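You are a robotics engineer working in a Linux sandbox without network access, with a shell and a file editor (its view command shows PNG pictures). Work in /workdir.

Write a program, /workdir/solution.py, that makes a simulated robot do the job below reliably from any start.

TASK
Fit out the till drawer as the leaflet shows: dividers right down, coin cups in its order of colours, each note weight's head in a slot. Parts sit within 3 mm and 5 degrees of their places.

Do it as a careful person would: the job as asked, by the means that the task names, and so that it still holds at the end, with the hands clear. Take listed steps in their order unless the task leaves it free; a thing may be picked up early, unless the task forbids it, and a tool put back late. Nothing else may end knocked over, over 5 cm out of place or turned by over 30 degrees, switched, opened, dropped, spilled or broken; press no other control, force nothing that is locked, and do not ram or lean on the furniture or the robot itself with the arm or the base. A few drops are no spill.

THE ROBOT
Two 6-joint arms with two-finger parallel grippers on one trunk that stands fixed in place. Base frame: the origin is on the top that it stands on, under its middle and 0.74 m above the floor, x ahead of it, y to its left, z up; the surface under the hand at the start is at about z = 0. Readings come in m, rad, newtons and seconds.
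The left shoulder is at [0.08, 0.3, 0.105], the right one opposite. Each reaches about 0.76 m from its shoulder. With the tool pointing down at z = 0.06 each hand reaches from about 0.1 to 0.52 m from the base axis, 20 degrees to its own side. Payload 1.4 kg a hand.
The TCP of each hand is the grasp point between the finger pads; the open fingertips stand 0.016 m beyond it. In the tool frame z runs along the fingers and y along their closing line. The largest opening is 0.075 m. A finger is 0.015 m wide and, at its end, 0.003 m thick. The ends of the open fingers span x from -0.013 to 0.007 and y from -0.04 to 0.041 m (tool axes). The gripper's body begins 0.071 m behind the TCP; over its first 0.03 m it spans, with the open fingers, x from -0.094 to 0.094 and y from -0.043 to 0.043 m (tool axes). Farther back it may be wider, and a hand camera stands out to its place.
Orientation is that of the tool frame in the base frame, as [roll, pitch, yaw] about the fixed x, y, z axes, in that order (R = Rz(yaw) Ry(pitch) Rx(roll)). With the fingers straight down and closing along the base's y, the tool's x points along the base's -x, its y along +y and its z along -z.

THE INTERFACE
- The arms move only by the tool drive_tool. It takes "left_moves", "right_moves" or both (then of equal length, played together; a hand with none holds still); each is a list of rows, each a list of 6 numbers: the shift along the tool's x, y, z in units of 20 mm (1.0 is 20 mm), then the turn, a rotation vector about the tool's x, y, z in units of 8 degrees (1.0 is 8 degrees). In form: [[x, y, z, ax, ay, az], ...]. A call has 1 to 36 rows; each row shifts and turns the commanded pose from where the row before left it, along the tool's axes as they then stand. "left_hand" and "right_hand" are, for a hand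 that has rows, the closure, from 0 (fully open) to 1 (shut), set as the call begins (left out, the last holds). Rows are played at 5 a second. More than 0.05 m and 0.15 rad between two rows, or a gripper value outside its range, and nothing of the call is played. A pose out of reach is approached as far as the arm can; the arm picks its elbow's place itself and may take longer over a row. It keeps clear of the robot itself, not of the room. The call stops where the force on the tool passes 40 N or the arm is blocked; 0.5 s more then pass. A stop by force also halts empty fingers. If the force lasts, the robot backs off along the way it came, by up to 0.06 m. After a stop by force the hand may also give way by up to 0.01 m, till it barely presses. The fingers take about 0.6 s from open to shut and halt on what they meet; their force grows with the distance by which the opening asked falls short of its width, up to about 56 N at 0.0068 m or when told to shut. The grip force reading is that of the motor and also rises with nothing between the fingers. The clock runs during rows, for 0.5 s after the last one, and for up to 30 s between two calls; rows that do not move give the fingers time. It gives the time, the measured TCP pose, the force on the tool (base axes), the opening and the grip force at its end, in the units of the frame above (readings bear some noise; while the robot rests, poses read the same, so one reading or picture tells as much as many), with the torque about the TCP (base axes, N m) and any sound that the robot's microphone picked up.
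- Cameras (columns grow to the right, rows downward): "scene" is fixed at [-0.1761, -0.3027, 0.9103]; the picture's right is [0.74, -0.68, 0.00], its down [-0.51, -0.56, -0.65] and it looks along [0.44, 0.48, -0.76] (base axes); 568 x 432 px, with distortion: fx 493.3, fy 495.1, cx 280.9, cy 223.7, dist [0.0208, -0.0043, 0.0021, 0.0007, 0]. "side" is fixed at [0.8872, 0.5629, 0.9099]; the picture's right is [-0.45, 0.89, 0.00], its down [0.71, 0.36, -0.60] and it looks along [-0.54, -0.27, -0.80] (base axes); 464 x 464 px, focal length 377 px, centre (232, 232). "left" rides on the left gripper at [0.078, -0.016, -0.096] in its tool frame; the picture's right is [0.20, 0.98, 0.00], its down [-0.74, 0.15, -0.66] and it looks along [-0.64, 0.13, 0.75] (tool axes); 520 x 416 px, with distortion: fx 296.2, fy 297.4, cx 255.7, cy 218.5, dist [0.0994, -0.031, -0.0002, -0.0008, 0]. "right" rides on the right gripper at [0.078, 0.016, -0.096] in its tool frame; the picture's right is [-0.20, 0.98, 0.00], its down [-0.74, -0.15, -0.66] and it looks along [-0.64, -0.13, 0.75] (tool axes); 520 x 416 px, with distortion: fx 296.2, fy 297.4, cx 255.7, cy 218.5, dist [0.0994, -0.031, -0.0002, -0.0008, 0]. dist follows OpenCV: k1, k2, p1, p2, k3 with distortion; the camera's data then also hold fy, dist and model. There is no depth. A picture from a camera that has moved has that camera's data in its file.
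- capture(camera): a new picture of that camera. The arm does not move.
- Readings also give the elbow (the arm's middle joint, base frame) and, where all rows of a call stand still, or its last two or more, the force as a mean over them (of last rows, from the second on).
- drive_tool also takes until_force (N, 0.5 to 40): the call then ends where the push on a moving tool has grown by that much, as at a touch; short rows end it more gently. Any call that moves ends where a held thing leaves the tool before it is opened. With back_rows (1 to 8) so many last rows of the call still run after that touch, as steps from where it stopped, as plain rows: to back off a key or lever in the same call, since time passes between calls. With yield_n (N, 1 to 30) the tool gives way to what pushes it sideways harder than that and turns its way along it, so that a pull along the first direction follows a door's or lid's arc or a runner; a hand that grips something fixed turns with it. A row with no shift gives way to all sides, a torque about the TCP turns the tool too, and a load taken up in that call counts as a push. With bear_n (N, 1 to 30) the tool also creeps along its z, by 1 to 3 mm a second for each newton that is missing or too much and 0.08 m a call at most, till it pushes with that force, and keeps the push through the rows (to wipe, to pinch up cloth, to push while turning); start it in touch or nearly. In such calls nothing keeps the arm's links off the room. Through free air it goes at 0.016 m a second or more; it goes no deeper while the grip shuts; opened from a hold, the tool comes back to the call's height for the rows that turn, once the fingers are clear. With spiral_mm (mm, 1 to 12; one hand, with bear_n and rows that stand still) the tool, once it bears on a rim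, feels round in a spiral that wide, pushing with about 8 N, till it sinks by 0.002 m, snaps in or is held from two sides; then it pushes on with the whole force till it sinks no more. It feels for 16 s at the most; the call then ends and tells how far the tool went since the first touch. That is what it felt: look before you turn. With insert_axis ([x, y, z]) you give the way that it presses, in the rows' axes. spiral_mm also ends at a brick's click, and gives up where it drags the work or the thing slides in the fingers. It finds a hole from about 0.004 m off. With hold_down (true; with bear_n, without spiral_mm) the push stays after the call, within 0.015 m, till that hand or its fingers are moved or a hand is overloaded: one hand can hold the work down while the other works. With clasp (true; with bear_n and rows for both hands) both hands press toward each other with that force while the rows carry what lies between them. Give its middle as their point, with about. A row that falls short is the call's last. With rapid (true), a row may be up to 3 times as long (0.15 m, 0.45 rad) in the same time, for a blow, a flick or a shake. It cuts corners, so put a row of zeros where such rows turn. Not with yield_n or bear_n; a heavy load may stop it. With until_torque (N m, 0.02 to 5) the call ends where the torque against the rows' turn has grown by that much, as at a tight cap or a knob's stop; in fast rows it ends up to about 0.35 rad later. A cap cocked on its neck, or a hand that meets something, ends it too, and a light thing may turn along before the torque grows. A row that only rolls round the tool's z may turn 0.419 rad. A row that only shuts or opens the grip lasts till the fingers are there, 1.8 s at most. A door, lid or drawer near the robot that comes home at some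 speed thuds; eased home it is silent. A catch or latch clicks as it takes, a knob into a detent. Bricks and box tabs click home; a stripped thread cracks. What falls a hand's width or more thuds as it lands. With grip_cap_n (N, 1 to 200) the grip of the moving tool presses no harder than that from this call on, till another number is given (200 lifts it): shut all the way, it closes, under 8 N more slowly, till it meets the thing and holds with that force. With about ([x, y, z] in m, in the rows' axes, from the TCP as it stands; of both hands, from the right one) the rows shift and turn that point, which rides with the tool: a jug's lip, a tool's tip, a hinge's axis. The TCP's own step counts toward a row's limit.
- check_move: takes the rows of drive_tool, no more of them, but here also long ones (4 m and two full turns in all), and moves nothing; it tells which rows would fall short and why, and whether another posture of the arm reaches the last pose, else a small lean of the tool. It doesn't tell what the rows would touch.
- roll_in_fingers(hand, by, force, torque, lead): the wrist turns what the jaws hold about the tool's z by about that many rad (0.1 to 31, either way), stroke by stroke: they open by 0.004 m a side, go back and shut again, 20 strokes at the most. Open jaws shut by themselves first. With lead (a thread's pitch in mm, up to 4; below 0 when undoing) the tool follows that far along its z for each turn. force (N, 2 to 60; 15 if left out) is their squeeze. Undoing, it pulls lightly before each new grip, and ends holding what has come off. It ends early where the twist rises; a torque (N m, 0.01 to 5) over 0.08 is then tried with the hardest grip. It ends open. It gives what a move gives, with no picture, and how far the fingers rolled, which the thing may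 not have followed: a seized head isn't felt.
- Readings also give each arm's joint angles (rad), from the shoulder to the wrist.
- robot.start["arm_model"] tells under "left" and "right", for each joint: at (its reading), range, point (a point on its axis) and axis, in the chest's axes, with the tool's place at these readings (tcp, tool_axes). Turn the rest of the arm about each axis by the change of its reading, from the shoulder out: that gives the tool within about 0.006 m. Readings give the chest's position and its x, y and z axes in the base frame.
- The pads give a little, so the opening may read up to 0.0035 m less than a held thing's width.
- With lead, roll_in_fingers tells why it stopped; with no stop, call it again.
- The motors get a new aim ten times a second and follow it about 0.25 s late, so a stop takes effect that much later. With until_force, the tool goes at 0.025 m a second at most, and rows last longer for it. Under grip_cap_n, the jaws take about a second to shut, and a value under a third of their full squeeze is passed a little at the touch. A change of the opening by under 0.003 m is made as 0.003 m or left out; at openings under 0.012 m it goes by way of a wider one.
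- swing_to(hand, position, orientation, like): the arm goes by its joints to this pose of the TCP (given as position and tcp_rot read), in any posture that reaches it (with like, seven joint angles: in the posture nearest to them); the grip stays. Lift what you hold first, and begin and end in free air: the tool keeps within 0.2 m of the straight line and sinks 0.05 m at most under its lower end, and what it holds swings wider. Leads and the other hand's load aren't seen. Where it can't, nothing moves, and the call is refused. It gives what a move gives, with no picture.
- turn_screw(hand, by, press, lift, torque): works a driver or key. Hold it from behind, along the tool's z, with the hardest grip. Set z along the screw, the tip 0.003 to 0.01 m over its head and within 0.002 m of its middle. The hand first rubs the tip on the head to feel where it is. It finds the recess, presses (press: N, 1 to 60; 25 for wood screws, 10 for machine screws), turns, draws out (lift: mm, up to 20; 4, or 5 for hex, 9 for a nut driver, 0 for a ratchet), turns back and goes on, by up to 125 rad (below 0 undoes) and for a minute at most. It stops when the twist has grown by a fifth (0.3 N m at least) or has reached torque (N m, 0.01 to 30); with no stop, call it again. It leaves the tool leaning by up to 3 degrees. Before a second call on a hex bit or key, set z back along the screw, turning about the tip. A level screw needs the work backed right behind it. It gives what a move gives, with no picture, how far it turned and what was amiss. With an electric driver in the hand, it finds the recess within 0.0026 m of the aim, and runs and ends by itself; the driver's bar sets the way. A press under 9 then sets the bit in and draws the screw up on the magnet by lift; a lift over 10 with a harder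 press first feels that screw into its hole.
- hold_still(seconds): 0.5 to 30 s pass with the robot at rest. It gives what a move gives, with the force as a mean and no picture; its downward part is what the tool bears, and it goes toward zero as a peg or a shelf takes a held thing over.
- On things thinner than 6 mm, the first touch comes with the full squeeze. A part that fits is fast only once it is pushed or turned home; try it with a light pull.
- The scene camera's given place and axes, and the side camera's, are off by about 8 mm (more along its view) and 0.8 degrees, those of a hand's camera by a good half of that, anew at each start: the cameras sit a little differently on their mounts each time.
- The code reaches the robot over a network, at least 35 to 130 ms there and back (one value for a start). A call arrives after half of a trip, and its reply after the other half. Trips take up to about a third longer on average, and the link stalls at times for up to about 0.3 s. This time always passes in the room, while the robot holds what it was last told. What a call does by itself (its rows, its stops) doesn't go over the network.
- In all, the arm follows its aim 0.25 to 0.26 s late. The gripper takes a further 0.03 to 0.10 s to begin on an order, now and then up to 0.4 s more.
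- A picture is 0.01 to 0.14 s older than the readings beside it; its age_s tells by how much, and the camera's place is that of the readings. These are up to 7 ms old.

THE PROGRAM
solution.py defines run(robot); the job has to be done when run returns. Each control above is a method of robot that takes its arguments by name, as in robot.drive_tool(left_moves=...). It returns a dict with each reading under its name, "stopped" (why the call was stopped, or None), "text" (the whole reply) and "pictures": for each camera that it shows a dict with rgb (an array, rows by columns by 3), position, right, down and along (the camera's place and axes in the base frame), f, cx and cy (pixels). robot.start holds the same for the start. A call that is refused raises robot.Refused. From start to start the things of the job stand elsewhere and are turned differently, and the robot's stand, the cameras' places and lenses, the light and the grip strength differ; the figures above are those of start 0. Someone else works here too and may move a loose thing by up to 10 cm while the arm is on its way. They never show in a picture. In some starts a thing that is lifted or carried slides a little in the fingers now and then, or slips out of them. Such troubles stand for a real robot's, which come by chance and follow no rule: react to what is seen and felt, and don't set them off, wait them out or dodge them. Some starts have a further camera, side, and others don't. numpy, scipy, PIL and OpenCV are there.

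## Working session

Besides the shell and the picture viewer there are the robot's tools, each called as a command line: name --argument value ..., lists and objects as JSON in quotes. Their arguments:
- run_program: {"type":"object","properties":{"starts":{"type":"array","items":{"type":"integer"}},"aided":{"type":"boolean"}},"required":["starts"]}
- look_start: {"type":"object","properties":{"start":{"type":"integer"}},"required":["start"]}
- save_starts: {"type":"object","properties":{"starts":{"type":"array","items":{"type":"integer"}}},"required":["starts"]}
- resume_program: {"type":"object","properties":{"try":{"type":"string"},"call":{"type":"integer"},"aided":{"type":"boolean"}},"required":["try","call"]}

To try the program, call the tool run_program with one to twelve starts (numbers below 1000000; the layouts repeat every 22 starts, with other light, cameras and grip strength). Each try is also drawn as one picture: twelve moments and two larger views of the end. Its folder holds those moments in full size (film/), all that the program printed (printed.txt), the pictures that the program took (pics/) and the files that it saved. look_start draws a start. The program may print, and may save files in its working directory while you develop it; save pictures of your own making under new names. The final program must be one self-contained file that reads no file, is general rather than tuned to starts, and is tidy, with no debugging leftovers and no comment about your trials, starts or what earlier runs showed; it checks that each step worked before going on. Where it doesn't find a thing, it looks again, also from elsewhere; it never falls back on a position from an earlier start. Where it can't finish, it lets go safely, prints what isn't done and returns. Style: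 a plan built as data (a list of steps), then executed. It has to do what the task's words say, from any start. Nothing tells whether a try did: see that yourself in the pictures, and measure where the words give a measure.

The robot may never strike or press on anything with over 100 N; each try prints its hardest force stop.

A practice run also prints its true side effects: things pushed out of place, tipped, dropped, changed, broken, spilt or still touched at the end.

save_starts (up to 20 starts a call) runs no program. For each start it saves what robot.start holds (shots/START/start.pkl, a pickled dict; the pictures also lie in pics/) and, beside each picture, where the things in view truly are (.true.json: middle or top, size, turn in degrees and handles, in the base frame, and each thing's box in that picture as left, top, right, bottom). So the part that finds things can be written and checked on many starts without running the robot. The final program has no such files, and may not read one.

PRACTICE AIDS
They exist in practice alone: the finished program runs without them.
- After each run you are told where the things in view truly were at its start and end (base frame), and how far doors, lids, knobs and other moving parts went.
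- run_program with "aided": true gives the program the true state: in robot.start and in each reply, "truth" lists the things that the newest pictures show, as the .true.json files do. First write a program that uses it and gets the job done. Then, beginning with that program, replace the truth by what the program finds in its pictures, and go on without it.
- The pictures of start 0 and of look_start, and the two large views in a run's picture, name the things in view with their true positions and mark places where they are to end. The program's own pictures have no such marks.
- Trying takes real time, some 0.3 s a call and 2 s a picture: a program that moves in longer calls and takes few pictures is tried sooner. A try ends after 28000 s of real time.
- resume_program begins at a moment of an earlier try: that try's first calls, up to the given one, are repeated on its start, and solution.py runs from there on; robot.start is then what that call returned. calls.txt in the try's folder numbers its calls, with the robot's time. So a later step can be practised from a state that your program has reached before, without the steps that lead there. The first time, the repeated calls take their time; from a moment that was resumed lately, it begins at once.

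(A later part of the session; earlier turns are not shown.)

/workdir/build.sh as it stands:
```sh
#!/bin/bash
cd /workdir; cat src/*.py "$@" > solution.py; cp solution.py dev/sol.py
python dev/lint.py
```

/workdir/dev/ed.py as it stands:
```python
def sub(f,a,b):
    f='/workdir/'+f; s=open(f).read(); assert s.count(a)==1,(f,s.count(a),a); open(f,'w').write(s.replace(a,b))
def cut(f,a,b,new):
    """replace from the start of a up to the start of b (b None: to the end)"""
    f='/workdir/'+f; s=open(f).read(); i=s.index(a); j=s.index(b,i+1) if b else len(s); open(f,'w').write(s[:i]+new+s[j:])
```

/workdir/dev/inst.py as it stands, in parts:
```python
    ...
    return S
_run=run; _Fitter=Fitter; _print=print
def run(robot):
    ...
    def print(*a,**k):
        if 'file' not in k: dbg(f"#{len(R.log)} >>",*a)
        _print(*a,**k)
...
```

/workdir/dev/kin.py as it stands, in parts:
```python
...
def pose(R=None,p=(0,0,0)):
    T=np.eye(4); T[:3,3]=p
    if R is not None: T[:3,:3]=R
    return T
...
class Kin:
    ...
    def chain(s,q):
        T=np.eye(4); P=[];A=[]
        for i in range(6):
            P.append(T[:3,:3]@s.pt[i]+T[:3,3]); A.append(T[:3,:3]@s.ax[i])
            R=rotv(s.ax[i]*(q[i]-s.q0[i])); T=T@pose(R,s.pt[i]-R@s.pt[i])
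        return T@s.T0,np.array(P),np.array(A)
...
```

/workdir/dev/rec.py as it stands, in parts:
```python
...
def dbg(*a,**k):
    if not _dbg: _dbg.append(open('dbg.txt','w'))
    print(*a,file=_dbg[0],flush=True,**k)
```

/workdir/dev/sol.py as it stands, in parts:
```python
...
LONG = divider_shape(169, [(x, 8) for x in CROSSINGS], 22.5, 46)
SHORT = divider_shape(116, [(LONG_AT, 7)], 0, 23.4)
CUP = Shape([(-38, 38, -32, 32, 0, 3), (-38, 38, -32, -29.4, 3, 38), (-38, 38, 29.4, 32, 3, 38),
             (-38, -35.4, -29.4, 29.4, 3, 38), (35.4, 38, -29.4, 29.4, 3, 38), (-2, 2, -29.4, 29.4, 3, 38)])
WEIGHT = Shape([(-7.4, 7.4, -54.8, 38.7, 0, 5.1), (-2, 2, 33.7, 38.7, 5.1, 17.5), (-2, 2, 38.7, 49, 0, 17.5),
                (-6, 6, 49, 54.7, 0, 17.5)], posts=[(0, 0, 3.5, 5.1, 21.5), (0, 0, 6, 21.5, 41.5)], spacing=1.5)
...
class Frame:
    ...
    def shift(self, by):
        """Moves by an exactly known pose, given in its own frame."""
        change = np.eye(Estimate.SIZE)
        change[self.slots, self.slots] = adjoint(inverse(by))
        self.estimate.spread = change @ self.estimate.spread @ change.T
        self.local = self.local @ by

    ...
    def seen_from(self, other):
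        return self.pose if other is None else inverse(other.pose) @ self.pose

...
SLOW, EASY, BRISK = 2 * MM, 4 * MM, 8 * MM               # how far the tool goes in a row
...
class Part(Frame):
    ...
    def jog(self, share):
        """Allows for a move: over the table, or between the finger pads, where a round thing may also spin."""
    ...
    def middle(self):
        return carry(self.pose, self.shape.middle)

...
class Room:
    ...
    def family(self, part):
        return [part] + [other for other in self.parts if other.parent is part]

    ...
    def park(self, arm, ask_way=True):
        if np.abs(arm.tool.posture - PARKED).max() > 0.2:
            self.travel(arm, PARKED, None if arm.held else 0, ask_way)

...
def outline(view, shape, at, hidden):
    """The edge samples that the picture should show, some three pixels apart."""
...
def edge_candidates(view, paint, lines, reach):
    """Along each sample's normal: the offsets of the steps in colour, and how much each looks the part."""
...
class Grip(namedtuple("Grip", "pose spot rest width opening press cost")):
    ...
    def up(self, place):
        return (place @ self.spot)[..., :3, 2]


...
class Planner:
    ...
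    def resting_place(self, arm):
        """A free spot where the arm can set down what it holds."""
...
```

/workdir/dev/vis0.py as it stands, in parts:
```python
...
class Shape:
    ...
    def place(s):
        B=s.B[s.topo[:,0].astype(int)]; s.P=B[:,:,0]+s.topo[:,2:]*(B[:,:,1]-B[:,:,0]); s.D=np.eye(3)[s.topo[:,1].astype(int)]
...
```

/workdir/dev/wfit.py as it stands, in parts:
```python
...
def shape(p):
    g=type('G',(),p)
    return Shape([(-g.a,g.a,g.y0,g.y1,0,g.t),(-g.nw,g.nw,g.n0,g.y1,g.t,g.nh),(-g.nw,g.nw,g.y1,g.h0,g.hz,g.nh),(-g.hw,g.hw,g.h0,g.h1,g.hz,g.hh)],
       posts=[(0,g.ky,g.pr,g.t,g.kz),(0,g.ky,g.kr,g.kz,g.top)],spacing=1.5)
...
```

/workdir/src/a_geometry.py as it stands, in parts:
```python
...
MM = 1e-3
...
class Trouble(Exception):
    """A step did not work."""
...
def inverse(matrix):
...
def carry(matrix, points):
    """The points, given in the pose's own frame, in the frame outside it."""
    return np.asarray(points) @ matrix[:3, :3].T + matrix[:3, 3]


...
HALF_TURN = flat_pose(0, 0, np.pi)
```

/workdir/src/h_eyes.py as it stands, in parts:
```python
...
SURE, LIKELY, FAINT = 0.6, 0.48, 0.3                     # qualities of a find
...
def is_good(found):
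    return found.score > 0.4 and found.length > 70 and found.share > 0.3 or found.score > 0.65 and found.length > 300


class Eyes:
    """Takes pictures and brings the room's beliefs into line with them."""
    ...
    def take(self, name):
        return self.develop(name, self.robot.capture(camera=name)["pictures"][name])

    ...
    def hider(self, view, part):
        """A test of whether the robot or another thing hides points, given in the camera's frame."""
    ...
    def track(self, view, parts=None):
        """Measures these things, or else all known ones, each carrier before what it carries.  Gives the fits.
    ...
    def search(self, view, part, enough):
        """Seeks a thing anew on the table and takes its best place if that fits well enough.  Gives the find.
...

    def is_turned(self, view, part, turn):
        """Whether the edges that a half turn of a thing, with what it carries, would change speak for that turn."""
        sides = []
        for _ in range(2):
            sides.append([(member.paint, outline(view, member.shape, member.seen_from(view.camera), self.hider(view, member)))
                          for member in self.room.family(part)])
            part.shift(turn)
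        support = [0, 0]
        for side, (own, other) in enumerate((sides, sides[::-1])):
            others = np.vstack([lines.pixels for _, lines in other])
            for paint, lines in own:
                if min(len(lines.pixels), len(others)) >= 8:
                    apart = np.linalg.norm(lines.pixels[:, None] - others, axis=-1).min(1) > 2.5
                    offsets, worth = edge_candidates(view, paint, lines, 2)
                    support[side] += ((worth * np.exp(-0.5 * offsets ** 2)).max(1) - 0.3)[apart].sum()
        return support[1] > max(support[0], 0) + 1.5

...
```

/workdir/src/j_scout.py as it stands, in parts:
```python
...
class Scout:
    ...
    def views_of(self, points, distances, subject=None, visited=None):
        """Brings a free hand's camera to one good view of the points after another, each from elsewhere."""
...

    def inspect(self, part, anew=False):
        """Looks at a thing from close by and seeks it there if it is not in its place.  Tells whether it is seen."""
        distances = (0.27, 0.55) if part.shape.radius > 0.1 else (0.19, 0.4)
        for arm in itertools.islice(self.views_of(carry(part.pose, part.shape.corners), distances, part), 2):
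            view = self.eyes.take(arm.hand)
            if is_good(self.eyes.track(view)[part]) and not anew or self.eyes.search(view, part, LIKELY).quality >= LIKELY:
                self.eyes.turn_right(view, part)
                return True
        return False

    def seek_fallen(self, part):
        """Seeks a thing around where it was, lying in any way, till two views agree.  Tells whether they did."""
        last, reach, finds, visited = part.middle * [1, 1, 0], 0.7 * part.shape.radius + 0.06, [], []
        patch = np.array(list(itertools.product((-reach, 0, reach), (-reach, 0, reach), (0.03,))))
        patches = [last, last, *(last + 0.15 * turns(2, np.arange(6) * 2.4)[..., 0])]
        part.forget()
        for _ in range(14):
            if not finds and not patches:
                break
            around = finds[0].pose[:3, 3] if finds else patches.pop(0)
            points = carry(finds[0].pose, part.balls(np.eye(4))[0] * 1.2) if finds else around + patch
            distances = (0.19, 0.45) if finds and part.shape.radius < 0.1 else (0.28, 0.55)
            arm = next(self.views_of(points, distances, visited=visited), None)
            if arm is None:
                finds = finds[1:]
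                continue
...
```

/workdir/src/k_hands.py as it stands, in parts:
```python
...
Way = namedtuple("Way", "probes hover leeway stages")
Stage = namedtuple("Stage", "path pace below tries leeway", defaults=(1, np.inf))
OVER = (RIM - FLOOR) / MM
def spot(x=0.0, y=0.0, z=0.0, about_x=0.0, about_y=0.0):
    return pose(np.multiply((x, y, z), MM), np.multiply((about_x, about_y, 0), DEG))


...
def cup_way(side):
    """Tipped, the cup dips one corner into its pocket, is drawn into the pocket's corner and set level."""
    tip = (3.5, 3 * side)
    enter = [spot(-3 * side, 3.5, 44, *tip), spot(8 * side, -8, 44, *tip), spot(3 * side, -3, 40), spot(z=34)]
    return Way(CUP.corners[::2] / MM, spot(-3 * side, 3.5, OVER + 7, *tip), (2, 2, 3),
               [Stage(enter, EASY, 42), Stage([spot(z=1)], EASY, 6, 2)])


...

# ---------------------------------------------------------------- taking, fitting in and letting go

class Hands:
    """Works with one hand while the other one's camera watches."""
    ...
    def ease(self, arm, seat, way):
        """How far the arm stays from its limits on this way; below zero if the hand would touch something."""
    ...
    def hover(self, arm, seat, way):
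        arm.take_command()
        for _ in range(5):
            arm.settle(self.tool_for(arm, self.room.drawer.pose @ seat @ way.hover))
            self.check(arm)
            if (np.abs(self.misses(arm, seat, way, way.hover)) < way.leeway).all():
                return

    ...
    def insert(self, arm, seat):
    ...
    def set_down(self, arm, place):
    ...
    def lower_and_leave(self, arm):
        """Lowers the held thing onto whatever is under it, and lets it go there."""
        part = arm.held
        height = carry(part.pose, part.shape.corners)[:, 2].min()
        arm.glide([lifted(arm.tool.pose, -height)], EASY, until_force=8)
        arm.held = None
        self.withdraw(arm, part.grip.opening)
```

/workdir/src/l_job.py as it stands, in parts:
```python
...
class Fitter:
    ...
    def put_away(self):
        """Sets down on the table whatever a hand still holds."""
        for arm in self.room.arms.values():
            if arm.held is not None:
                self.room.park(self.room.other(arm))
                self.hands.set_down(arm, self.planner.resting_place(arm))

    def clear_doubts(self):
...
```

```bash
cd /workdir; awk '/PICK note/{c++} c>=1' runs/028_start10/dbg.txt | cut -c1-130 | sed -n '1,18p;71,90p'
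```

```text
#519 PICK note weight left cost 0.9 final True spot [0.0 0.0 32.0] lean -16 t=1559
   at grip [0.2 -1.2 -0.6][-0.2 0.2 -0.1] n58 | n62 opening 12.1
#533 [298.7 411.7 82.3][-1.4 1.7 -6.5] d61 n48 d65 n43 | d61 n66 d62 n5
#537 hov [-3.2 -0.2 -2.9][-3.4 -0.2 -2.0] r-1 h-2,1,-2,0 F1 T56/56 E2,1,-1,0 d64 n48 d64 n39 | d64 n65 d66 n8
#540 hov [-1.1 -0.8 -1.3][-1.4 -0.8 -0.9] r-0 h-2,1,-2,0 F1 T57/58 E2,1,0,-1 d61 n49 d65 n39 | d61 n64 d64 n6
#543 hov [-0.5 -0.6 -0.2][-0.5 -0.6 0.3] r-0 h-3,1,-3,1 F1 T58/60 E2,1,0,-2 d61 n49 d65 n40 | d61 n64 d65 n5
#546 go1 [1.8 1.3 43.4][3.5 1.3 41.8] r2 h-4,1,-1,-1 F2 T37/48 E3,1,4,-5 d61 n51 d64 n45 | d61 n67 d63 n4
#549 go1 [3.1 5.6 34.2][6.2 6.6 23.6] r10 h-1,8,12,-3 F4 T26/37 E4,3,-11,-3 d60 n47 d63 n51 | d60 n63 d63 n61
#552 up [2.2 5.4 74.5][5.4 6.4 64.1] r10 h-1,6,11,-4 F-5 T65/76 E3,2,-10,-1 d62 n57 d64 n27 | d62 n58 d68 n4
#556 hov [1.4 4.8 2.6][1.0 4.8 1.4] r1 h-1,6,11,-3 F1 T59/68 E2,5,-1,-8 d62 n69 d60 n54 | d62 n70 d66 n55
#559 hov [0.5 1.0 0.2][0.0 1.0 -0.3] r0 h-1,6,12,-4 F0 T55/68 E2,5,2,-9 d60 n69 d61 n52 | d60 n70 d65 n56
#562 hov [0.3 0.6 0.6][0.1 0.6 0.3] r0 h-1,6,12,-4 F-0 T55/68 E2,5,3,-10 d59 n69 d62 n54 | d59 n70 d66 n55
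#565 go1 [0.5 -1.2 51.5][1.7 -1.2 51.3] r0 h-5,3,14,-3 F7 T48/53 E4,7,3,-2 d59 n39 d61 n40 | d59 n66 d65 n48
#568 up [-0.3 -6.1 65.9][1.1 -6.1 65.9] r0 h-4,2,14,-4 F-4 T59/66 E1,1,7,1 d62 n61 d69 n43 | d62 n64 d68 n56
#572 hov [0.5 -0.1 -0.0][0.6 -0.1 -0.1] r0 h-5,2,13,-4 F-1 T52/58 E2,1,6,0 d59 n67 d66 n42 | d60 n69 d66 n52
#575 go1 [-7.7 1.7 61.8][-7.0 3.9 45.3] r15 h1,-1,36,-3 F6 T34/54 E-7,3,-2,7 d60 n26 d65 n53 | d60 n71 d65 n63
#578 up [1.6 -0.2 80.0][1.1 2.1 63.4] r15 h1,-2,36,-3 F-4 T52/72 E1,0,-2,7 d60 n70 d61 n60 | d60 n70 d62 n61
#578 >> the note weights: the note weight cannot be fitted with this grip; trying again
#857 PICK note weight left cost 1.1 final True spot [0.0 0.0 32.0] lean -16 t=2374
   at grip [-1.0 0.7 -1.2][-0.5 -0.2 0.1] n55 | n59 opening 12.1
#873 [469.1 392.7 80.4][0.1 0.3 -7.2] d72 n48 d73 n34 | d72 n65 d72 n6
#877 hov [-3.6 1.5 -5.6][-3.3 1.5 -5.3] r-0 h-2,3,0,0 F0 T52/54 E2,0,0,-1 d75 n49 d70 n39 | d75 n66 d71 n12
#880 hov [-0.7 -0.6 -2.0][-0.9 -0.6 -1.6] r-0 h-2,3,0,0 F1 T56/58 E2,0,0,-1 d70 n50 d71 n38 | d69 n66 d71 n9
#883 go1 [-0.7 -0.5 51.9][-0.7 -0.5 50.8] r1 h-2,3,-0,0 F4 T50/52 E1,0,0,-1 d70 n49 d72 n36 | d70 n66 d72 n7
#886 up [0.1 -1.8 63.1][0.5 -1.8 61.8] r1 h-3,3,-0,0 F-3 T61/65 E2,0,0,-1 d71 n50 d56 n41 | d71 n65 d71 n9
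#890 hov [-0.4 -0.6 -0.6][-0.5 -0.6 -0.3] r-0 h-3,3,-0,0 F-0 T58/58 E2,0,-1,-1 d69 n51 d57 n37 | d69 n66 d71 n9
#893 go1 [-0.5 -0.7 51.5][-0.4 -0.7 51.1] r0 h-3,3,-1,0 F4 T51/53 E1,0,0,-2 d70 n51 d59 n43 | d70 n65 d71 n8
#896 up [0.1 -1.4 60.8][0.4 -1.4 60.2] r1 h-3,3,-1,0 F-3 T60/62 E2,1,0,-2 d68 n51 d61 n39 | d68 n64 d71 n7
#900 hov [-0.1 -0.8 -1.3][-0.3 -0.8 -1.1] r-0 h-3,3,-1,0 F1 T57/58 E1,0,0,-1 d68 n52 d62 n36 | d68 n65 d70 n7
#903 go1 [-0.0 -0.9 51.3][0.2 -0.9 51.0] r0 h-3,3,-1,1 F4 T50/53 E2,0,1,-2 d68 n51 d73 n47 | d68 n64 d72 n6
#906 up [-0.3 -0.7 62.3][0.0 -0.7 61.8] r0 h-3,3,-1,0 F-4 T61/65 E2,0,0,-2 d69 n52 d72 n44 | d69 n64 d71 n7
#910 hov [-1.0 0.6 0.4][-1.0 0.6 0.5] r-0 h-3,3,-2,0 F-0 T58/60 E2,0,0,-2 d70 n52 d71 n46 | d70 n65 d70 n7
#913 hov [0.4 -1.1 0.8][0.5 -1.1 1.0] r-0 h-3,3,-2,0 F0 T59/60 E2,0,0,-1 d69 n52 d71 n45 | d69 n64 d70 n7
#916 hov [-0.4 1.0 0.2][-0.3 1.0 0.1] r0 h-3,3,-2,0 F1 T58/60 E2,0,0,-2 d69 n53 d71 n46 | d69 n64 d70 n8
#919 hov [0.3 -0.2 0.5][0.2 -0.2 0.6] r-0 h-3,3,-2,0 F0 T58/60 E2,0,0,-2 d69 n52 d71 n43 | d69 n64 d70 n8
#922 go1 [0.4 -0.4 51.2][0.2 -0.4 50.3] r1 h-3,3,-2,0 F6 T49/53 E2,0,0,-2 d66 n51 d72 n49 | d66 n63 d72 n7
#925 up [0.4 -0.4 62.7][0.5 -0.4 61.7] r1 h-3,3,-2,0 F-4 T60/65 E2,0,1,-2 d70 n52 d72 n47 | d70 n64 d71 n7
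#929 hov [-0.7 0.3 -1.8][-0.7 0.3 -1.6] r-0 h-3,3,-2,0 F1 T56/58 E2,0,0,-2 d68 n52 d72 n44 | d68 n64 d71 n10
```

```bash
cd /workdir; cat dev/endcheck.py; awk '/PICK red/{c++} c>=1' runs/026_start76/dbg.txt | cut -c1-130 | sed -n '1,12p'; awk '/PICK yellow/{c++} c>=1' runs/026_start87/dbg.txt | cut -c1-130 | sed -n '1,12p';  grep -B8 -A6 -m1 " up " runs/026_start84/dbg.txt | cut -c1-130
```

```text
"""endcheck.py RUN...: last true places of seated parts against their seats (aided runs)"""
import sys; sys.path.insert(0,'/workdir/dev')
from tools import *
from sol import *
for d in sorted(sum([glob.glob(f'/workdir/runs/{a}') for a in sys.argv[1:]],[])):
    try: st,log=pickle.load(open(d+'/log.pkl','rb'))
    except FileNotFoundError: continue
    res={}
    for e in log:
        T=e['reply'].get('truth') or []; D=[t for t in T if t['name']=='till drawer']
        if not D: continue
        B=inverse(true_pose(D[0]))
        for t in T:
            sh=SHAPES.get(t['name']); seats={LONG:[LONG_SEAT],SHORT:SHORT_SEATS,CUP:CUP_SEATS,WEIGHT:WEIGHT_SEATS}.get(sh,[])
            for i,s in enumerate(seats):
                c=carry(B,t['centre']); off=(c-carry(s,sh.middle))*1e3
                if np.abs(off).max()<12: res[t['name'][:2],i]=np.r_[off,(t['yaw']-D[0]['yaw']-yaw_of(s)/DEG+90)%180-90]
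    print(d.split('/')[-1],len(res),' '.join(f"{k}:"+','.join(f'{x:.1f}' for x in max([v for kk,v in res.items() if kk[0]==k],key=lambda v:np.linalg.norm(v[:3]))) for k in ('lo','sh','co','no') if any(kk[0]==k for kk in res)))
#334 PICK red cup right cost 3.7 final True spot [0.0 5.0 29.0] lean -40 t=1703
   at grip [0.3 0.3 -1.0][-0.2 0.0 0.3] r58 | r66 opening 3.2
#348 [203.6 270.4 79.5][-1.7 -0.0 -7.2] d56 r54 d88 r49 | d56 r54 d88 r49
#352 hov [1.2 -5.5 -9.5][1.3 -5.4 -11.7] r1 h1,0,-1,0 F2 T47/54 E-1,0,-1,-3 d59 r50 d88 r56 | d62 r50 d88 r59
#355 hov [0.2 -4.1 -4.1][0.1 -3.8 -5.4] r3 h1,0,-1,0 F2 T53/62 E-1,-1,-2,-5 d59 r46 d89 r58 | d61 r45 d88 r59
#358 hov [-0.1 -1.4 -1.5][-0.2 -1.2 -2.1] r3 h1,0,-1,-0 F1 T56/65 E-1,-1,-2,-4 d60 r46 d88 r60 | d59 r46 d88 r61
#362 go4 [-1.2 1.2 39.8][-1.4 1.3 40.9] r1 h1,0,-1,-0 F-2 T41/44 E0,0,-1,-3 d61 r56 d87 r60 | d24 r57 d87 r61
#365 go1 [-1.1 1.3 37.6][-1.3 1.5 40.8] r3 h1,0,-1,-0 F14 T38/43 E0,0,0,-2 d65 r55 d87 r60 | d34 r56 d87 r60
#368 go1 [-0.2 1.1 39.3][-0.8 1.7 42.8] r3 h1,0,-1,-0 F10 T38/43 E-1,0,1,0 d65 r54 d87 r57 | d34 r55 d87 r59
#371 up [0.3 -0.4 57.7][-0.2 0.2 60.8] r2 h1,0,-1,-0 F-3 T57/62 E0,0,1,-1 d61 r48 d89 r57 | d62 r48 d89 r60
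#375 hov [2.3 -0.2 -2.2][2.9 -1.0 -2.3] r3 h1,0,-1,-0 F2 T53/62 E0,0,0,-2 d60 r47 d89 r61 | d61 r46 d89 r63
#378 hov [-0.7 -0.9 -1.4][-0.7 -1.0 -1.7] r3 h1,0,-1,-0 F2 T54/63 E-1,0,0,-2 d55 r47 d88 r62 | d61 r46 d88 r64
#277 PICK yellow cup left cost 1.8 final True spot [0.0 10.0 29.0] lean 8 t=1331
   at grip [-0.2 -0.1 -0.6][-0.3 0.1 0.1] y75 opening 3.2
#293 [227.6 281.7 84.9][-1.2 -1.4 97.3] d67 y72 d61 y49 | d67 y72 d62 y49
#297 hov [1.4 -1.8 -0.3][1.3 -1.6 -0.4] r3 h1,-1,1,-0 F2 T53/62 E-1,1,2,0 d68 y70 d61 y54 | d68 y70 d62 y54
#300 go4 [3.3 4.6 51.9][3.6 4.2 52.2] r0 h1,-1,1,-0 F18 T51/52 E0,1,1,0 d65 y70 d60 y58 | d65 y72 d61 y58
#303 up [3.0 4.1 61.5][3.2 3.9 62.0] r0 h1,-1,1,-0 F-3 T60/62 E0,0,1,0 d65 y71 d60 y55 | d65 y72 d61 y55
#307 hov [-1.6 -0.5 -0.6][-1.4 -0.7 -1.3] r3 h1,-0,1,-0 F2 T53/62 E-1,1,2,-1 d66 y72 d61 y59 | d66 y74 d62 y57
#310 go4 [-2.8 3.7 52.9][-3.4 4.4 51.8] r-0 h1,-1,1,0 F17 T51/52 E0,1,1,1 d65 y70 d60 y52 | d66 y71 d61 y54
#313 up [-1.6 3.9 62.5][-2.7 5.1 61.9] r0 h1,-1,1,0 F-3 T60/62 E0,0,2,1 d65 y71 d60 y56 | d65 y71 d61 y57
#317 hov [1.0 -0.2 -0.4][0.7 0.2 -0.1] r4 h1,-1,1,-0 F2 T53/63 E0,0,2,0 d69 y70 d61 y54 | d69 y70 d62 y54
#320 go4 [3.8 5.1 51.6][4.0 4.8 52.1] r0 h1,-1,1,0 F18 T51/52 E-1,0,1,0 d64 y69 d61 y57 | d64 y70 d61 y58
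#323 up [3.4 4.3 62.7][3.6 4.1 63.0] r-0 h1,-1,1,-0 F-4 T61/63 E0,1,2,0 d63 y71 d59 y52 | d63 y72 d61 y52
#560 locate note weight -> #565 [445.5 -271.5 0.1][0.0 0.0 -5.8]
#565 PICK note weight right cost 1.3 final True spot [0.0 0.0 32.0] lean -16 t=2588
   at grip [0.2 1.6 -0.0][-0.2 0.1 0.1] n57 | n60 opening 11.9
#579 [387.7 6.8 81.3][-0.9 0.3 -88.3] d84 n39 d86 n39 | d84 n43 d86 n37
#583 hov [1.8 -2.4 -4.9][2.4 -2.4 -5.0] r0 h-0,-1,1,-1 F2 T52/54 E0,1,1,-1 d79 n42 d84 n35 | d79 n42 d84 n35
#586 hov [1.2 -0.9 -4.2][1.3 -0.9 -3.5] r-1 h-0,-1,2,-1 F1 T52/56 E0,2,2,-1 d82 n42 d84 n37 | d82 n42 d85 n37
#589 hov [-0.3 -0.3 -0.3][-0.4 -0.3 -0.1] r-0 h-0,-1,2,-1 F0 T56/60 E1,1,2,-1 d82 n44 d85 n35 | d82 n45 d85 n35
#592 go1 [-0.7 0.0 54.1][-0.6 0.0 52.5] r1 h-0,-1,2,-1 F3 T52/53 E1,2,-1,1 d82 n45 d84 n37 | d82 n45 d84 n37
#595 up [-1.3 1.5 68.0][-1.3 1.5 65.8] r2 h-0,-1,2,-1 F-4 T65/67 E0,2,-1,2 d81 n46 d84 n35 | d81 n46 d84 n37
#599 hov [2.1 0.4 -2.5][2.0 0.4 -2.4] r-0 h-0,-1,2,-1 F2 T53/58 E0,2,2,-2 d80 n44 d85 n33 | d80 n44 d85 n33
#602 hov [-0.8 -0.9 0.3][-0.8 -0.9 -0.3] r1 h-0,-1,3,-1 F2 T56/60 E0,1,1,-1 d80 n44 d84 n35 | d80 n43 d85 n35
#605 hov [-0.9 1.6 0.0][-0.8 1.6 0.2] r-0 h-0,-1,3,-1 F1 T55/60 E0,2,3,-2 d81 n44 d85 n34 | d81 n44 d85 n35
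#608 hov [-0.3 0.0 2.0][-0.5 0.0 1.6] r0 h-0,-1,3,-1 F1 T57/62 E1,1,2,-1 d81 n44 d84 n26 | d81 n44 d84 n25
#611 go1 [0.8 -1.2 54.6][0.7 -1.1 53.3] r1 h-0,-1,3,-1 F5 T52/54 E0,2,0,0 d78 n42 d84 n37 | d78 n42 d84 n38
#614 up [1.4 -1.9 64.2][1.5 -1.9 63.1] r1 h-0,-1,3,-1 F-4 T62/66 E1,1,0,-1 d81 n42 d85 n38 | d81 n43 d85 n40
```

```bash
cd /workdir; grep -A8 "^def cup_way" dev/src_026/k_hands.py; grep -A4 "^WEIGHT_WAY" dev/src_026/k_hands.py;  grep -A22 "def insert" dev/src_026/k_hands.py; for d in runs/029_* runs/028_* runs/027_*; do grep -A8 "PICK .* cup" $d/dbg.txt | grep "go4" | cut -c1-100; done
```

```text
def cup_way(side):
    """Tipped, the cup dips one corner into its pocket, is drawn into the pocket's corner and set level."""
    tip = (3.5, 3 * side)
    enter = [spot(-3 * side, 3.5, 44, *tip), spot(8 * side, -8, 44, *tip), spot(3 * side, -3, 40), spot(z=34)]
    return Way(CUP.corners[::2] / MM, spot(-3 * side, 3.5, OVER + 7, *tip), (2, 2, 3),
               [Stage(enter, EASY, 42), Stage([spot(z=1)], EASY, 6, 2)])


WEIGHT_WAY = Way([(0, 52, 0), (0, -10, 0)], spot(z=OVER + 6), (0.9, 0.9, 3),
WEIGHT_WAY = Way([(0, 52, 0), (0, -10, 0)], spot(z=OVER + 6), (0.9, 0.9, 3),
                 [Stage([spot(z=OVER - 12)], SLOW, OVER - 6), Stage([spot(z=OVER - 26)], EASY, OVER - 19),
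                  Stage([spot(z=2)], EASY, 9, 5, (1.7, 2))])
WAYS = {LONG: [long_way(1), long_way(-1)], SHORT: [short_way(1), short_way(-1)],
        CUP: [cup_way(1), cup_way(-1)], WEIGHT: [WEIGHT_WAY]}
    def insert(self, arm, seat):
        part, drawer = arm.held, self.room.drawer
        for _ in range(3):
            planned = drawer.pose
            self.bring(arm, planned @ seat)
            if drawer not in self.check(arm):
                self.scout.locate(drawer)
            elif is_near(planned, drawer.pose, sigmas_of(15, 5)):
                break
        else:
            raise Trouble("the drawer is not seen")
        for turn in range(8):
            ways = [way for way in WAYS[part.shape] if self.ease(arm, seat, way) > 0.02]
            if not ways:
                raise Trouble(f"the {part.name} cannot be fitted with this grip")
            way = sorted(ways, key=lambda way: -self.ease(arm, seat, way))[turn % len(ways)]
            self.hover(arm, seat, way)
            if self.go_through(arm, seat, way):
                return self.let_go(arm, drawer, FLOOR)
            arm.rise((OVER + 12 - self.misses(arm, seat, way)[:, 2].min()) * MM)
            self.check(arm)
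        raise Trouble(f"the {part.name} did not go in")

#342 go4 [-0.2 -0.7 33.5][0.2 -1.1 33.2] r0 h-2,1,1,0 F-1 T33/33 E-1,-1,0,1 d67 w71 d73 w66
#411 go4 [0.3 0.1 32.8][0.3 0.2 33.4] r0 h-1,-0,1,0 F-0 T32/33 E0,1,1,0 d64 y69 d67 y73
#480 go4 [1.4 0.9 33.7][1.5 0.7 33.3] r-0 h1,-1,1,0 F1 T32/34 E-1,1,1,0 d66 r65 d64 r54 | d65 r67 d6
#540 go4 [-0.4 0.2 34.1][-0.1 -0.1 34.2] r0 h-1,0,-0,-0 F1 T34/35 E0,-1,0,-1 d71 b64 d74 b66
#430 go4 [-0.9 -0.2 34.3][-1.0 -0.1 34.5] r0 h0,1,1,-0 F-2 T34/35 E0,-1,0,0 d61 r71 d70 r63
#461 go4 [-0.2 -0.2 35.4][-0.9 0.7 34.6] r-0 h-2,-2,1,0 F2 T33/35 E-1,1,2,0 d61 b65 d81 b69
#496 go4 [-0.1 -0.5 33.6][0.1 -0.6 34.4] r1 h0,-1,1,0 F2 T34/34 E0,0,0,0 d64 y77 d54 y68 | d65 y77 d
#533 go4 [-1.4 -0.5 33.6][-1.3 -0.6 33.8] r-0 h0,-1,1,0 F2 T33/34 E0,1,1,0 d55 w79 d72 w81 | d56 w79
#336 go4 [0.3 -1.2 32.6][0.3 -1.3 34.4] r1 h-0,-1,1,-0 F1 T32/35 E0,0,1,-1 d78 y78 d60 y59 | d78 y79
#378 go4 [-1.6 0.2 33.5][-1.5 0.1 33.8] r0 h-0,-1,1,-0 F2 T33/34 E-1,1,0,0 d76 b71 d59 b42 | d77 b72
#417 go4 [-0.2 -0.2 36.2][-0.7 0.4 35.6] r-0 h-1,-1,1,0 F0 T35/36 E-1,-1,1,0 d77 w76 d60 w64
#478 go4 [-0.7 -0.3 34.2][-0.4 -0.6 33.9] r-0 h-1,0,1,-0 F1 T32/34 E0,1,2,0 d81 r69 d62 r64
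#402 go4 [0.6 -0.4 33.1][0.6 -0.4 33.3] r-1 h-1,0,1,0 F0 T32/35 E-1,1,0,-1 d68 y77 d66 y77
#460 go4 [0.3 0.1 33.3][0.4 -0.1 32.9] r-0 h-1,-0,1,-0 F1 T33/34 E-1,2,0,-1 d66 r66 d69 r63
#495 go4 [-1.0 -0.0 33.0][-1.3 0.3 32.6] r-0 h-0,-0,1,0 F2 T32/33 E-1,0,1,0 d52 w82 d68 w82 | d52 w8
#529 go4 [0.9 -0.5 33.7][0.5 0.0 34.3] r1 h-2,-0,1,-0 F1 T34/35 E-1,0,0,-1 d65 b67 d76 b79
#409 go4 [-0.5 -0.6 34.7][-0.5 -0.6 34.3] r-1 h-0,-1,1,0 F1 T34/35 E1,1,0,0 d62 b54 d67 b64 | d62 b5
#444 go4 [-0.2 -0.4 32.7][-0.2 -0.3 32.7] r-0 h0,-0,1,0 F0 T32/33 E1,0,0,0 d64 y72 d63 y67
#479 go4 [0.7 1.1 33.4][0.7 1.0 33.2] r-0 h2,-1,-0,0 F-1 T32/33 E1,1,1,0 d64 r66 d83 r68
#513 go4 [-1.5 -0.6 32.5][-1.6 -0.4 31.7] r-1 h-0,-0,1,0 F1 T31/32 E1,1,1,1 d58 w81 d68 w84 | d58 w8
#340 go4 [-0.9 -0.4 33.3][-0.7 -0.6 32.5] r-1 h-0,-1,0,-0 F1 T32/34 E-1,0,0,-1 d62 y76 d70 y70
#396 go4 [0.4 -0.7 33.4][-0.0 -0.2 33.3] r-0 h-2,-1,2,-0 F0 T31/33 E-1,-2,2,0 d71 w79 d73 w54 | d71 
#467 go4 [0.1 -0.4 34.2][0.3 -0.6 33.5] r-0 h-2,-1,1,-0 F1 T31/34 E0,0,3,0 d83 r67 d69 r53 | d83 r67
#506 go4 [0.2 1.3 33.1][0.2 1.3 33.3] r0 h2,2,0,-0 F0 T33/33 E-1,-1,0,0 d76 b64 d71 b66
#318 go4 [0.7 0.4 35.6][0.9 0.1 36.5] r0 h-2,-0,1,0 F-1 T36/36 E0,-1,0,0 d67 w71 d76 w72
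#387 go4 [-1.5 -0.2 34.2][-1.0 -0.8 32.5] r-1 h-1,-1,1,0 F1 T32/35 E-1,1,0,-1 d64 y70 d68 y70
#456 go4 [0.7 0.8 33.1][1.0 0.5 33.1] r-0 h-0,-0,1,0 F1 T32/33 E0,2,1,0 d65 r67 d75 r45 | d65 r68 d7
#386 go4 [-0.1 -0.2 33.8][-0.2 -0.2 33.9] r-0 h0,1,1,-0 F1 T33/34 E-1,-1,1,0 d54 w76 d58 w73 | d54 w
#443 go4 [-0.6 -0.5 36.1][-1.2 0.2 36.2] r0 h0,0,0,-0 F1 T36/37 E-1,0,0,-1 d61 b49 d74 b70 | d61 b49
#508 go4 [0.7 -0.3 32.5][0.6 -0.1 32.1] r-0 h-1,-2,-0,0 F1 T32/33 E-1,-1,0,0 d59 r61 d53 r54 | d59 r
#580 go4 [-1.0 1.1 28.1][-0.8 0.8 29.4] r2 h2,0,-0,-0 F-1 T27/31 E-1,0,0,-1 d64 y48 d81 y68 | d64 y5
#295 go4 [-1.2 0.0 32.9][-0.8 -0.4 34.2] r1 h-0,-1,1,0 F-0 T32/34 E1,0,1,0 d64 y75 d61 y82
#330 go4 [-0.6 0.4 33.6][-0.4 0.1 34.8] r1 h-0,-1,1,0 F1 T33/35 E1,0,1,0 d60 w75 d66 w64 | d60 w76 d
#367 go4 [0.1 -0.4 33.4][0.7 -1.1 32.0] r-1 h-0,-0,1,0 F2 T31/34 E1,0,1,-1 d67 b65 d66 b70
#434 go4 [1.2 0.8 31.7][1.7 0.2 33.0] r1 h-1,-1,1,0 F2 T31/32 E1,-1,1,1 d64 r68 d70 r57 | d64 r68 d7
```

```bash
cd /workdir; cat dev/ed.py; cat dev/lint.py; cat dev/tools.py | head -n 30; cat dev/rp.py; ls dev/cases
```

```text
def sub(f,a,b):
    f='/workdir/'+f; s=open(f).read(); assert s.count(a)==1,(f,s.count(a),a); open(f,'w').write(s.replace(a,b))
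def cut(f,a,b,new):
    """replace from the start of a up to the start of b (b None: to the end)"""
    f='/workdir/'+f; s=open(f).read(); i=s.index(a); j=s.index(b,i+1) if b else len(s); open(f,'w').write(s[:i]+new+s[j:])
import dis,builtins,types,sys,re
sys.path.insert(0,'/workdir'); src=open('/workdir/solution.py').read(); g={}; exec(compile(src,'solution.py','exec'),g)
def walk(c):
    for i in dis.get_instructions(c):
        if i.opname=='LOAD_GLOBAL' and i.argval not in g and not hasattr(builtins,i.argval): print('UNDEFINED',i.argval,'in',c.co_name)
    for k in c.co_consts:
        if isinstance(k,types.CodeType): walk(k)
walk(compile(src,'solution.py','exec'))
defs=set(re.findall(r'def (\w+)',src))
for o,m in set(re.findall(r'\b(self|room|eyes|scout|hands|arm|part|tool|planner)\.(\w+)\(',src)):
    if m not in defs and m not in ('Refused',): print('NO METHOD?',o,m)
import sys, pickle, glob, json, time
sys.path.insert(0,'/workdir/dev')
import numpy as np, cv2
np.set_printoptions(precision=3,suppress=True,linewidth=180)
def tile(ims,cols,out='/workdir/dev/m.png'):
    ims=list(ims); H=max(i.shape[0] for i in ims); W=max(i.shape[1] for i in ims)
    ims=[np.pad(i,((0,H-i.shape[0]),(0,W-i.shape[1]),(0,0))) for i in ims]
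    while len(ims)%cols: ims.append(np.zeros_like(ims[0]))
    cv2.imwrite(out,np.vstack([np.hstack(ims[i:i+cols]) for i in range(0,len(ims),cols)]))
def start(s): return pickle.load(open(f'/workdir/shots/{s}/start.pkl','rb'))
def truth(s):
    out={}
    for f in glob.glob(f'/workdir/shots/{s}/pics/*.true.json'):
        for t in json.load(open(f))['things']: out[(t['name'],*t['centre'])]=t
    return list(out.values())
def load(run):
    st,log=pickle.load(open(f'/workdir/runs/{run}/log.pkl','rb'))
    for e in log:
        for p in e['reply']['pictures'].values(): p['rgb']=cv2.imdecode(p['rgb'],1)
    return st,log
def pics(log): return [(i,c,p) for i,e in enumerate(log) for c,p in e['reply']['pictures'].items()]
def label(im,t,sc=1):
    im=cv2.resize(im,None,fx=sc,fy=sc,interpolation=cv2.INTER_AREA if sc<1 else cv2.INTER_CUBIC) if sc!=1 else im.copy()
    cv2.putText(im,str(t),(3,14),0,0.5,(0,255,255),1); return im
def draw(eyes,view,parts=None,sc=1.0,crop=None):
    import sol
    im=cv2.resize((view.image[:,:,::-1]*255).astype(np.uint8),None,fx=sc,fy=sc,interpolation=cv2.INTER_CUBIC)
    for p in parts or eyes.room.parts:
        if not p.known: continue
        L=sol.outline(view,p.shape,p.seen_from(view.camera),eyes.hider(view,p))
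"""replay a run with the run's own solution and keep drawn views: rp.py RUN idx..."""
import sys; sys.path.insert(0,'/workdir/dev')
from tools import *
import importlib.util,os
def load_sol(run):
    d=f'/workdir/runs/{run}'
    spec=importlib.util.spec_from_file_location('sol',d+'/solution.py'); m=importlib.util.module_from_spec(spec); sys.modules['sol']=m; spec.loader.exec_module(m); return m
if __name__=='__main__':
    run=sys.argv[1]; idx=[int(a) for a in sys.argv[2:]]
    sol=load_sol(run); R=Replay(run,max(idx)+1); os.chdir('/tmp'); ims=[]
    tr=sol.Eyes.track
    def track(self,view,*a):
        r=tr(self,view,*a)
        if R.i-1 in idx: ims.append(label(draw(self,view,sc=float(os.environ.get("SC",1.2))),R.i-1))
        return r
    sol.Eyes.track=track
    try: sol.run(R)
    except End: pass
    tile(ims,2)
028_start10-155.pkl
028_start10-366.pkl
028_start10-708.pkl
028_start13-212.pkl
028_start16-200.pkl
028_start5-152.pkl
028_start5-286.pkl
028_start5-411.pkl
028_start5-649.pkl
028_start5-756.pkl
028_start5-772.pkl
028_start5-778.pkl
028_start5-797.pkl
028_start5-803.pkl
```

```bash
cd /workdir; cat > /tmp/e1.py <<'EOF'
import sys; sys.path.insert(0,'/workdir/dev')
from ed import *
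cut('src/h_eyes.py','    def is_turned(self',None,'''    def support(self, view, part, turn):
        """How well the edges that a half turn of a thing and its load would change are seen, before and after it."""
        sides = []
        for _ in range(2):
            sides.append([(one.paint, outline(view, one.shape, one.seen_from(view.camera), self.hider(view, one)))
                          for one in self.room.family(part)])
            part.shift(turn)
        support = [0, 0]
        for side, (own, other) in enumerate((sides, sides[::-1])):
            others = np.vstack([lines.pixels for _, lines in other])
            for paint, lines in own:
                if min(len(lines.pixels), len(others)) >= 8:
                    apart = np.linalg.norm(lines.pixels[:, None] - others, axis=-1).min(1) > 2.5
                    offsets, worth = edge_candidates(view, paint, lines, 2)
                    support[side] += ((worth * np.exp(-0.5 * offsets ** 2)).max(1) - 0.3)[apart].sum()
        return support

    def turn_right(self, views, part):
        """Puts right a thing that was taken the wrong way round, or a lying divider taken the wrong way up."""
        lies = part.shape in (LONG, SHORT) and part.pose[2, 2] < 0.4
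        pivot = pose((0, 0, part.shape.middle[2]))
        half_turns = [pivot @ pose(turn=np.pi * axis) @ inverse(pivot) for axis in np.eye(3)[0 if lies else 2:]]
        support = np.zeros((len(half_turns), 2))
        for view in views:
            support += [self.support(view, part, turn) for turn in half_turns]
        gains = support[:, 1] - np.maximum(support[:, 0], 0)
        if gains.max() > 1.5:
            part.shift(half_turns[gains.argmax()])
            for member in self.room.family(part):
                member.jog(1)
            self.track(view, self.room.family(part))
''')
cut('src/j_scout.py','    def inspect(self','    def seek_fallen','''    def looks_at(self, part):
        """Two views of a thing from close by, each with whether the thing is in its place."""
        distances = (0.27, 0.55) if part.shape.radius > 0.1 else (0.19, 0.4)
        for arm in itertools.islice(self.views_of(carry(part.pose, part.shape.corners), distances, part), 2):
            view = self.eyes.take(arm.hand)
            yield view, is_good(self.eyes.track(view)[part])

    def tell_ends(self, view, part):
        """Settles which way round a thing is.  A divider's notches do not show from all sides."""
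        more = (other for other, _ in self.looks_at(part)) if part.shape in (LONG, SHORT) else []
        self.eyes.turn_right(itertools.chain([view], more), part)

    def inspect(self, part, anew=False):
        """Looks at a thing and seeks it there if it is not in its place.  Tells whether it is seen."""
        for view, in_place in self.looks_at(part):
            if in_place and not anew or self.eyes.search(view, part, LIKELY).quality >= LIKELY:
                self.tell_ends(view, part)
                return True
        return False

''')
sub('src/j_scout.py','''                self.eyes.turn_right(view, part)
                return True
            finds''','''                if part.shape is SHORT and part.pose[:3, 0] @ pointed < 0:
                    part.shift(HALF_TURN)
                self.tell_ends(view, part)
                return True
            finds''')
sub('src/j_scout.py','''        """Seeks a thing around where it was, lying in any way, till two views agree.  Tells whether they did."""
        last, reach, finds, visited = part.middle * [1, 1, 0], 0.7 * part.shape.radius + 0.06, [], []
''','''        """Seeks a thing around where it was, lying in any way, till two views agree.  Tells whether they did.

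        In doubt, a short divider points as it did before.
        """
        last, pointed = part.middle * [1, 1, 0], part.pose[:3, 0]
        reach, finds, visited = 0.7 * part.shape.radius + 0.06, [], []
''')
cut('src/k_hands.py','def cup_way(side)','\n\n# ---------------------------------------------------------------- taking','''def cup_way(side, front):
    """Tipped, the cup dips one corner into its pocket, is drawn into the pocket's corner and set level."""
    tip = (3.5 * front, 3 * side)
    enter = [spot(-3 * side, 3.5 * front, 44, *tip), spot(8 * side, -8 * front, 44, *tip),
             spot(3 * side, -3 * front, 40), spot(z=34)]
    return Way(CUP.corners[::2] / MM, spot(-3 * side, 3.5 * front, OVER + 7, *tip), (2, 2, 3),
               [Stage(enter, EASY, 42), Stage([spot(z=1)], EASY, 6, 2)])


def weight_way(x, y):
    """The weight's head goes straight down its slot, aimed this much aside."""
    return Way([(0, 52, 0), (0, -10, 0)], spot(x, y, OVER + 6), (0.9, 0.9, 3),
               [Stage([spot(x, y, OVER - 12)], SLOW, OVER - 6), Stage([spot(x, y, OVER - 26)], EASY, OVER - 19),
                Stage([spot(x / 2, y / 2, 2)], EASY, 9, 5, (1.7, 2))])


def ways_into(shape, seat):
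    """The ways to try, one after another.  A cup is first drawn against the front wall, the highest round it."""
    if shape is WEIGHT:
        return [weight_way(1.3 * x, 1.3 * y) for x, y in ((0, 0), (0, 0), (1, -1), (-1, -1), (1, 1), (-1, 1))]
    if shape is CUP:
        return [cup_way(side, front * np.sign(seat[1, 1])) for front in (1, -1) for side in (1, -1)]
    return [(long_way if shape is LONG else short_way)(side) for side in (1, -1)]
''')
cut('src/k_hands.py','        for turn in range(8):\n            ways','            self.hover(arm','''        for turn in range(6):
            rated = [(self.ease(arm, seat, way), way) for way in ways_into(part.shape, seat)]
            easiest = max(ease for ease, _ in rated)
            ways = [way for ease, way in sorted(rated, key=lambda pair: pair[0] < 0.6 * easiest) if ease > 0.02]
            if not ways:
                raise Trouble(f"the {part.name} cannot be fitted with this grip")
            way = ways[turn % len(ways)]
''')
sub('src/l_job.py','''            if arm.held is not None:
                self.room.park(self.room.other(arm))
                self.hands.set_down(arm, self.planner.resting_place(arm))
''','''            part = arm.held
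            if part is not None:
                self.room.park(self.room.other(arm))
                self.hands.set_down(arm, self.planner.resting_place(arm))
                part.doubted = True
''')
sub('dev/inst.py','''dbg(f"#{len(R.log)} >>",*a)''','''dbg(f"#{len(R.log)} >>",*a,*[f'{f.score:.2f}/{f.length}/{f.share:.2f}' for f in _fits[-4:]])''')
sub('dev/inst.py','''_run=run; _Fitter=Fitter; _print=print''','''_run=run; _Fitter=Fitter; _print=print; _fit=fit; _fits=[]
def fit(*a): _fits.append(_fit(*a)); return _fits[-1]''')
EOF
python /tmp/e1.py && grep -n "WAYS\|is_turned\|turn_right" src/*.py dev/sim.py dev/thaw.py dev/freeze.py dev/sur2.py dev/inst.py; ./build.sh dev/rec.py dev/inst.py dev/fault.py; export OMP_NUM_THREADS=1 OPENBLAS_NUM_THREADS=1; time python dev/sim.py 3 2>&1 | tail -n 5
```

```text
src/h_eyes.py:219:    def turn_right(self, views, part):
src/j_scout.py:97:        self.eyes.turn_right(itertools.chain([view], more), part)
dev/sim.py:97:sol.Eyes.measure=measure; sol.Eyes.search=search; sol.Eyes.is_turned=lambda *a:False
3 incomplete truth
real	0m0.980s
user	0m0.957s
sys	0m0.020s
```

```bash
cd /workdir; python - <<'EOF'
import sys; sys.path.insert(0,'/workdir/dev')
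from ed import *
sub('src/h_eyes.py','''                member.jog(1)
            self.track(view, self.room.family(part))
''','''                member.jog(1)
''')
sub('dev/sim.py','sol.Eyes.is_turned=lambda *a:False','sol.Eyes.support=lambda *a:(0,0)')
EOF
./build.sh dev/rec.py dev/inst.py dev/fault.py; export OMP_NUM_THREADS=1 OPENBLAS_NUM_THREADS=1; time python dev/sim.py 0 2>&1 | tail -n 8
```

```text
the long divider: the long divider slipped out of the left hand; trying again
the long divider: the long divider cannot be fitted with this grip; trying again
the coin cups: the blue cup slipped out of the left hand; trying again
the note weights: the note weight slipped out of the right hand; trying again
The drawer is fitted out.
0 picks 18 hits 0 calls 676 sim 1175s real 171s routes 110 failed 0 bent 7 time 11 max 0.2 detour [0.027 0.062 0.078 0.095 0.124]
real	2m51.544s
user	2m50.413s
sys	0m0.820s
```

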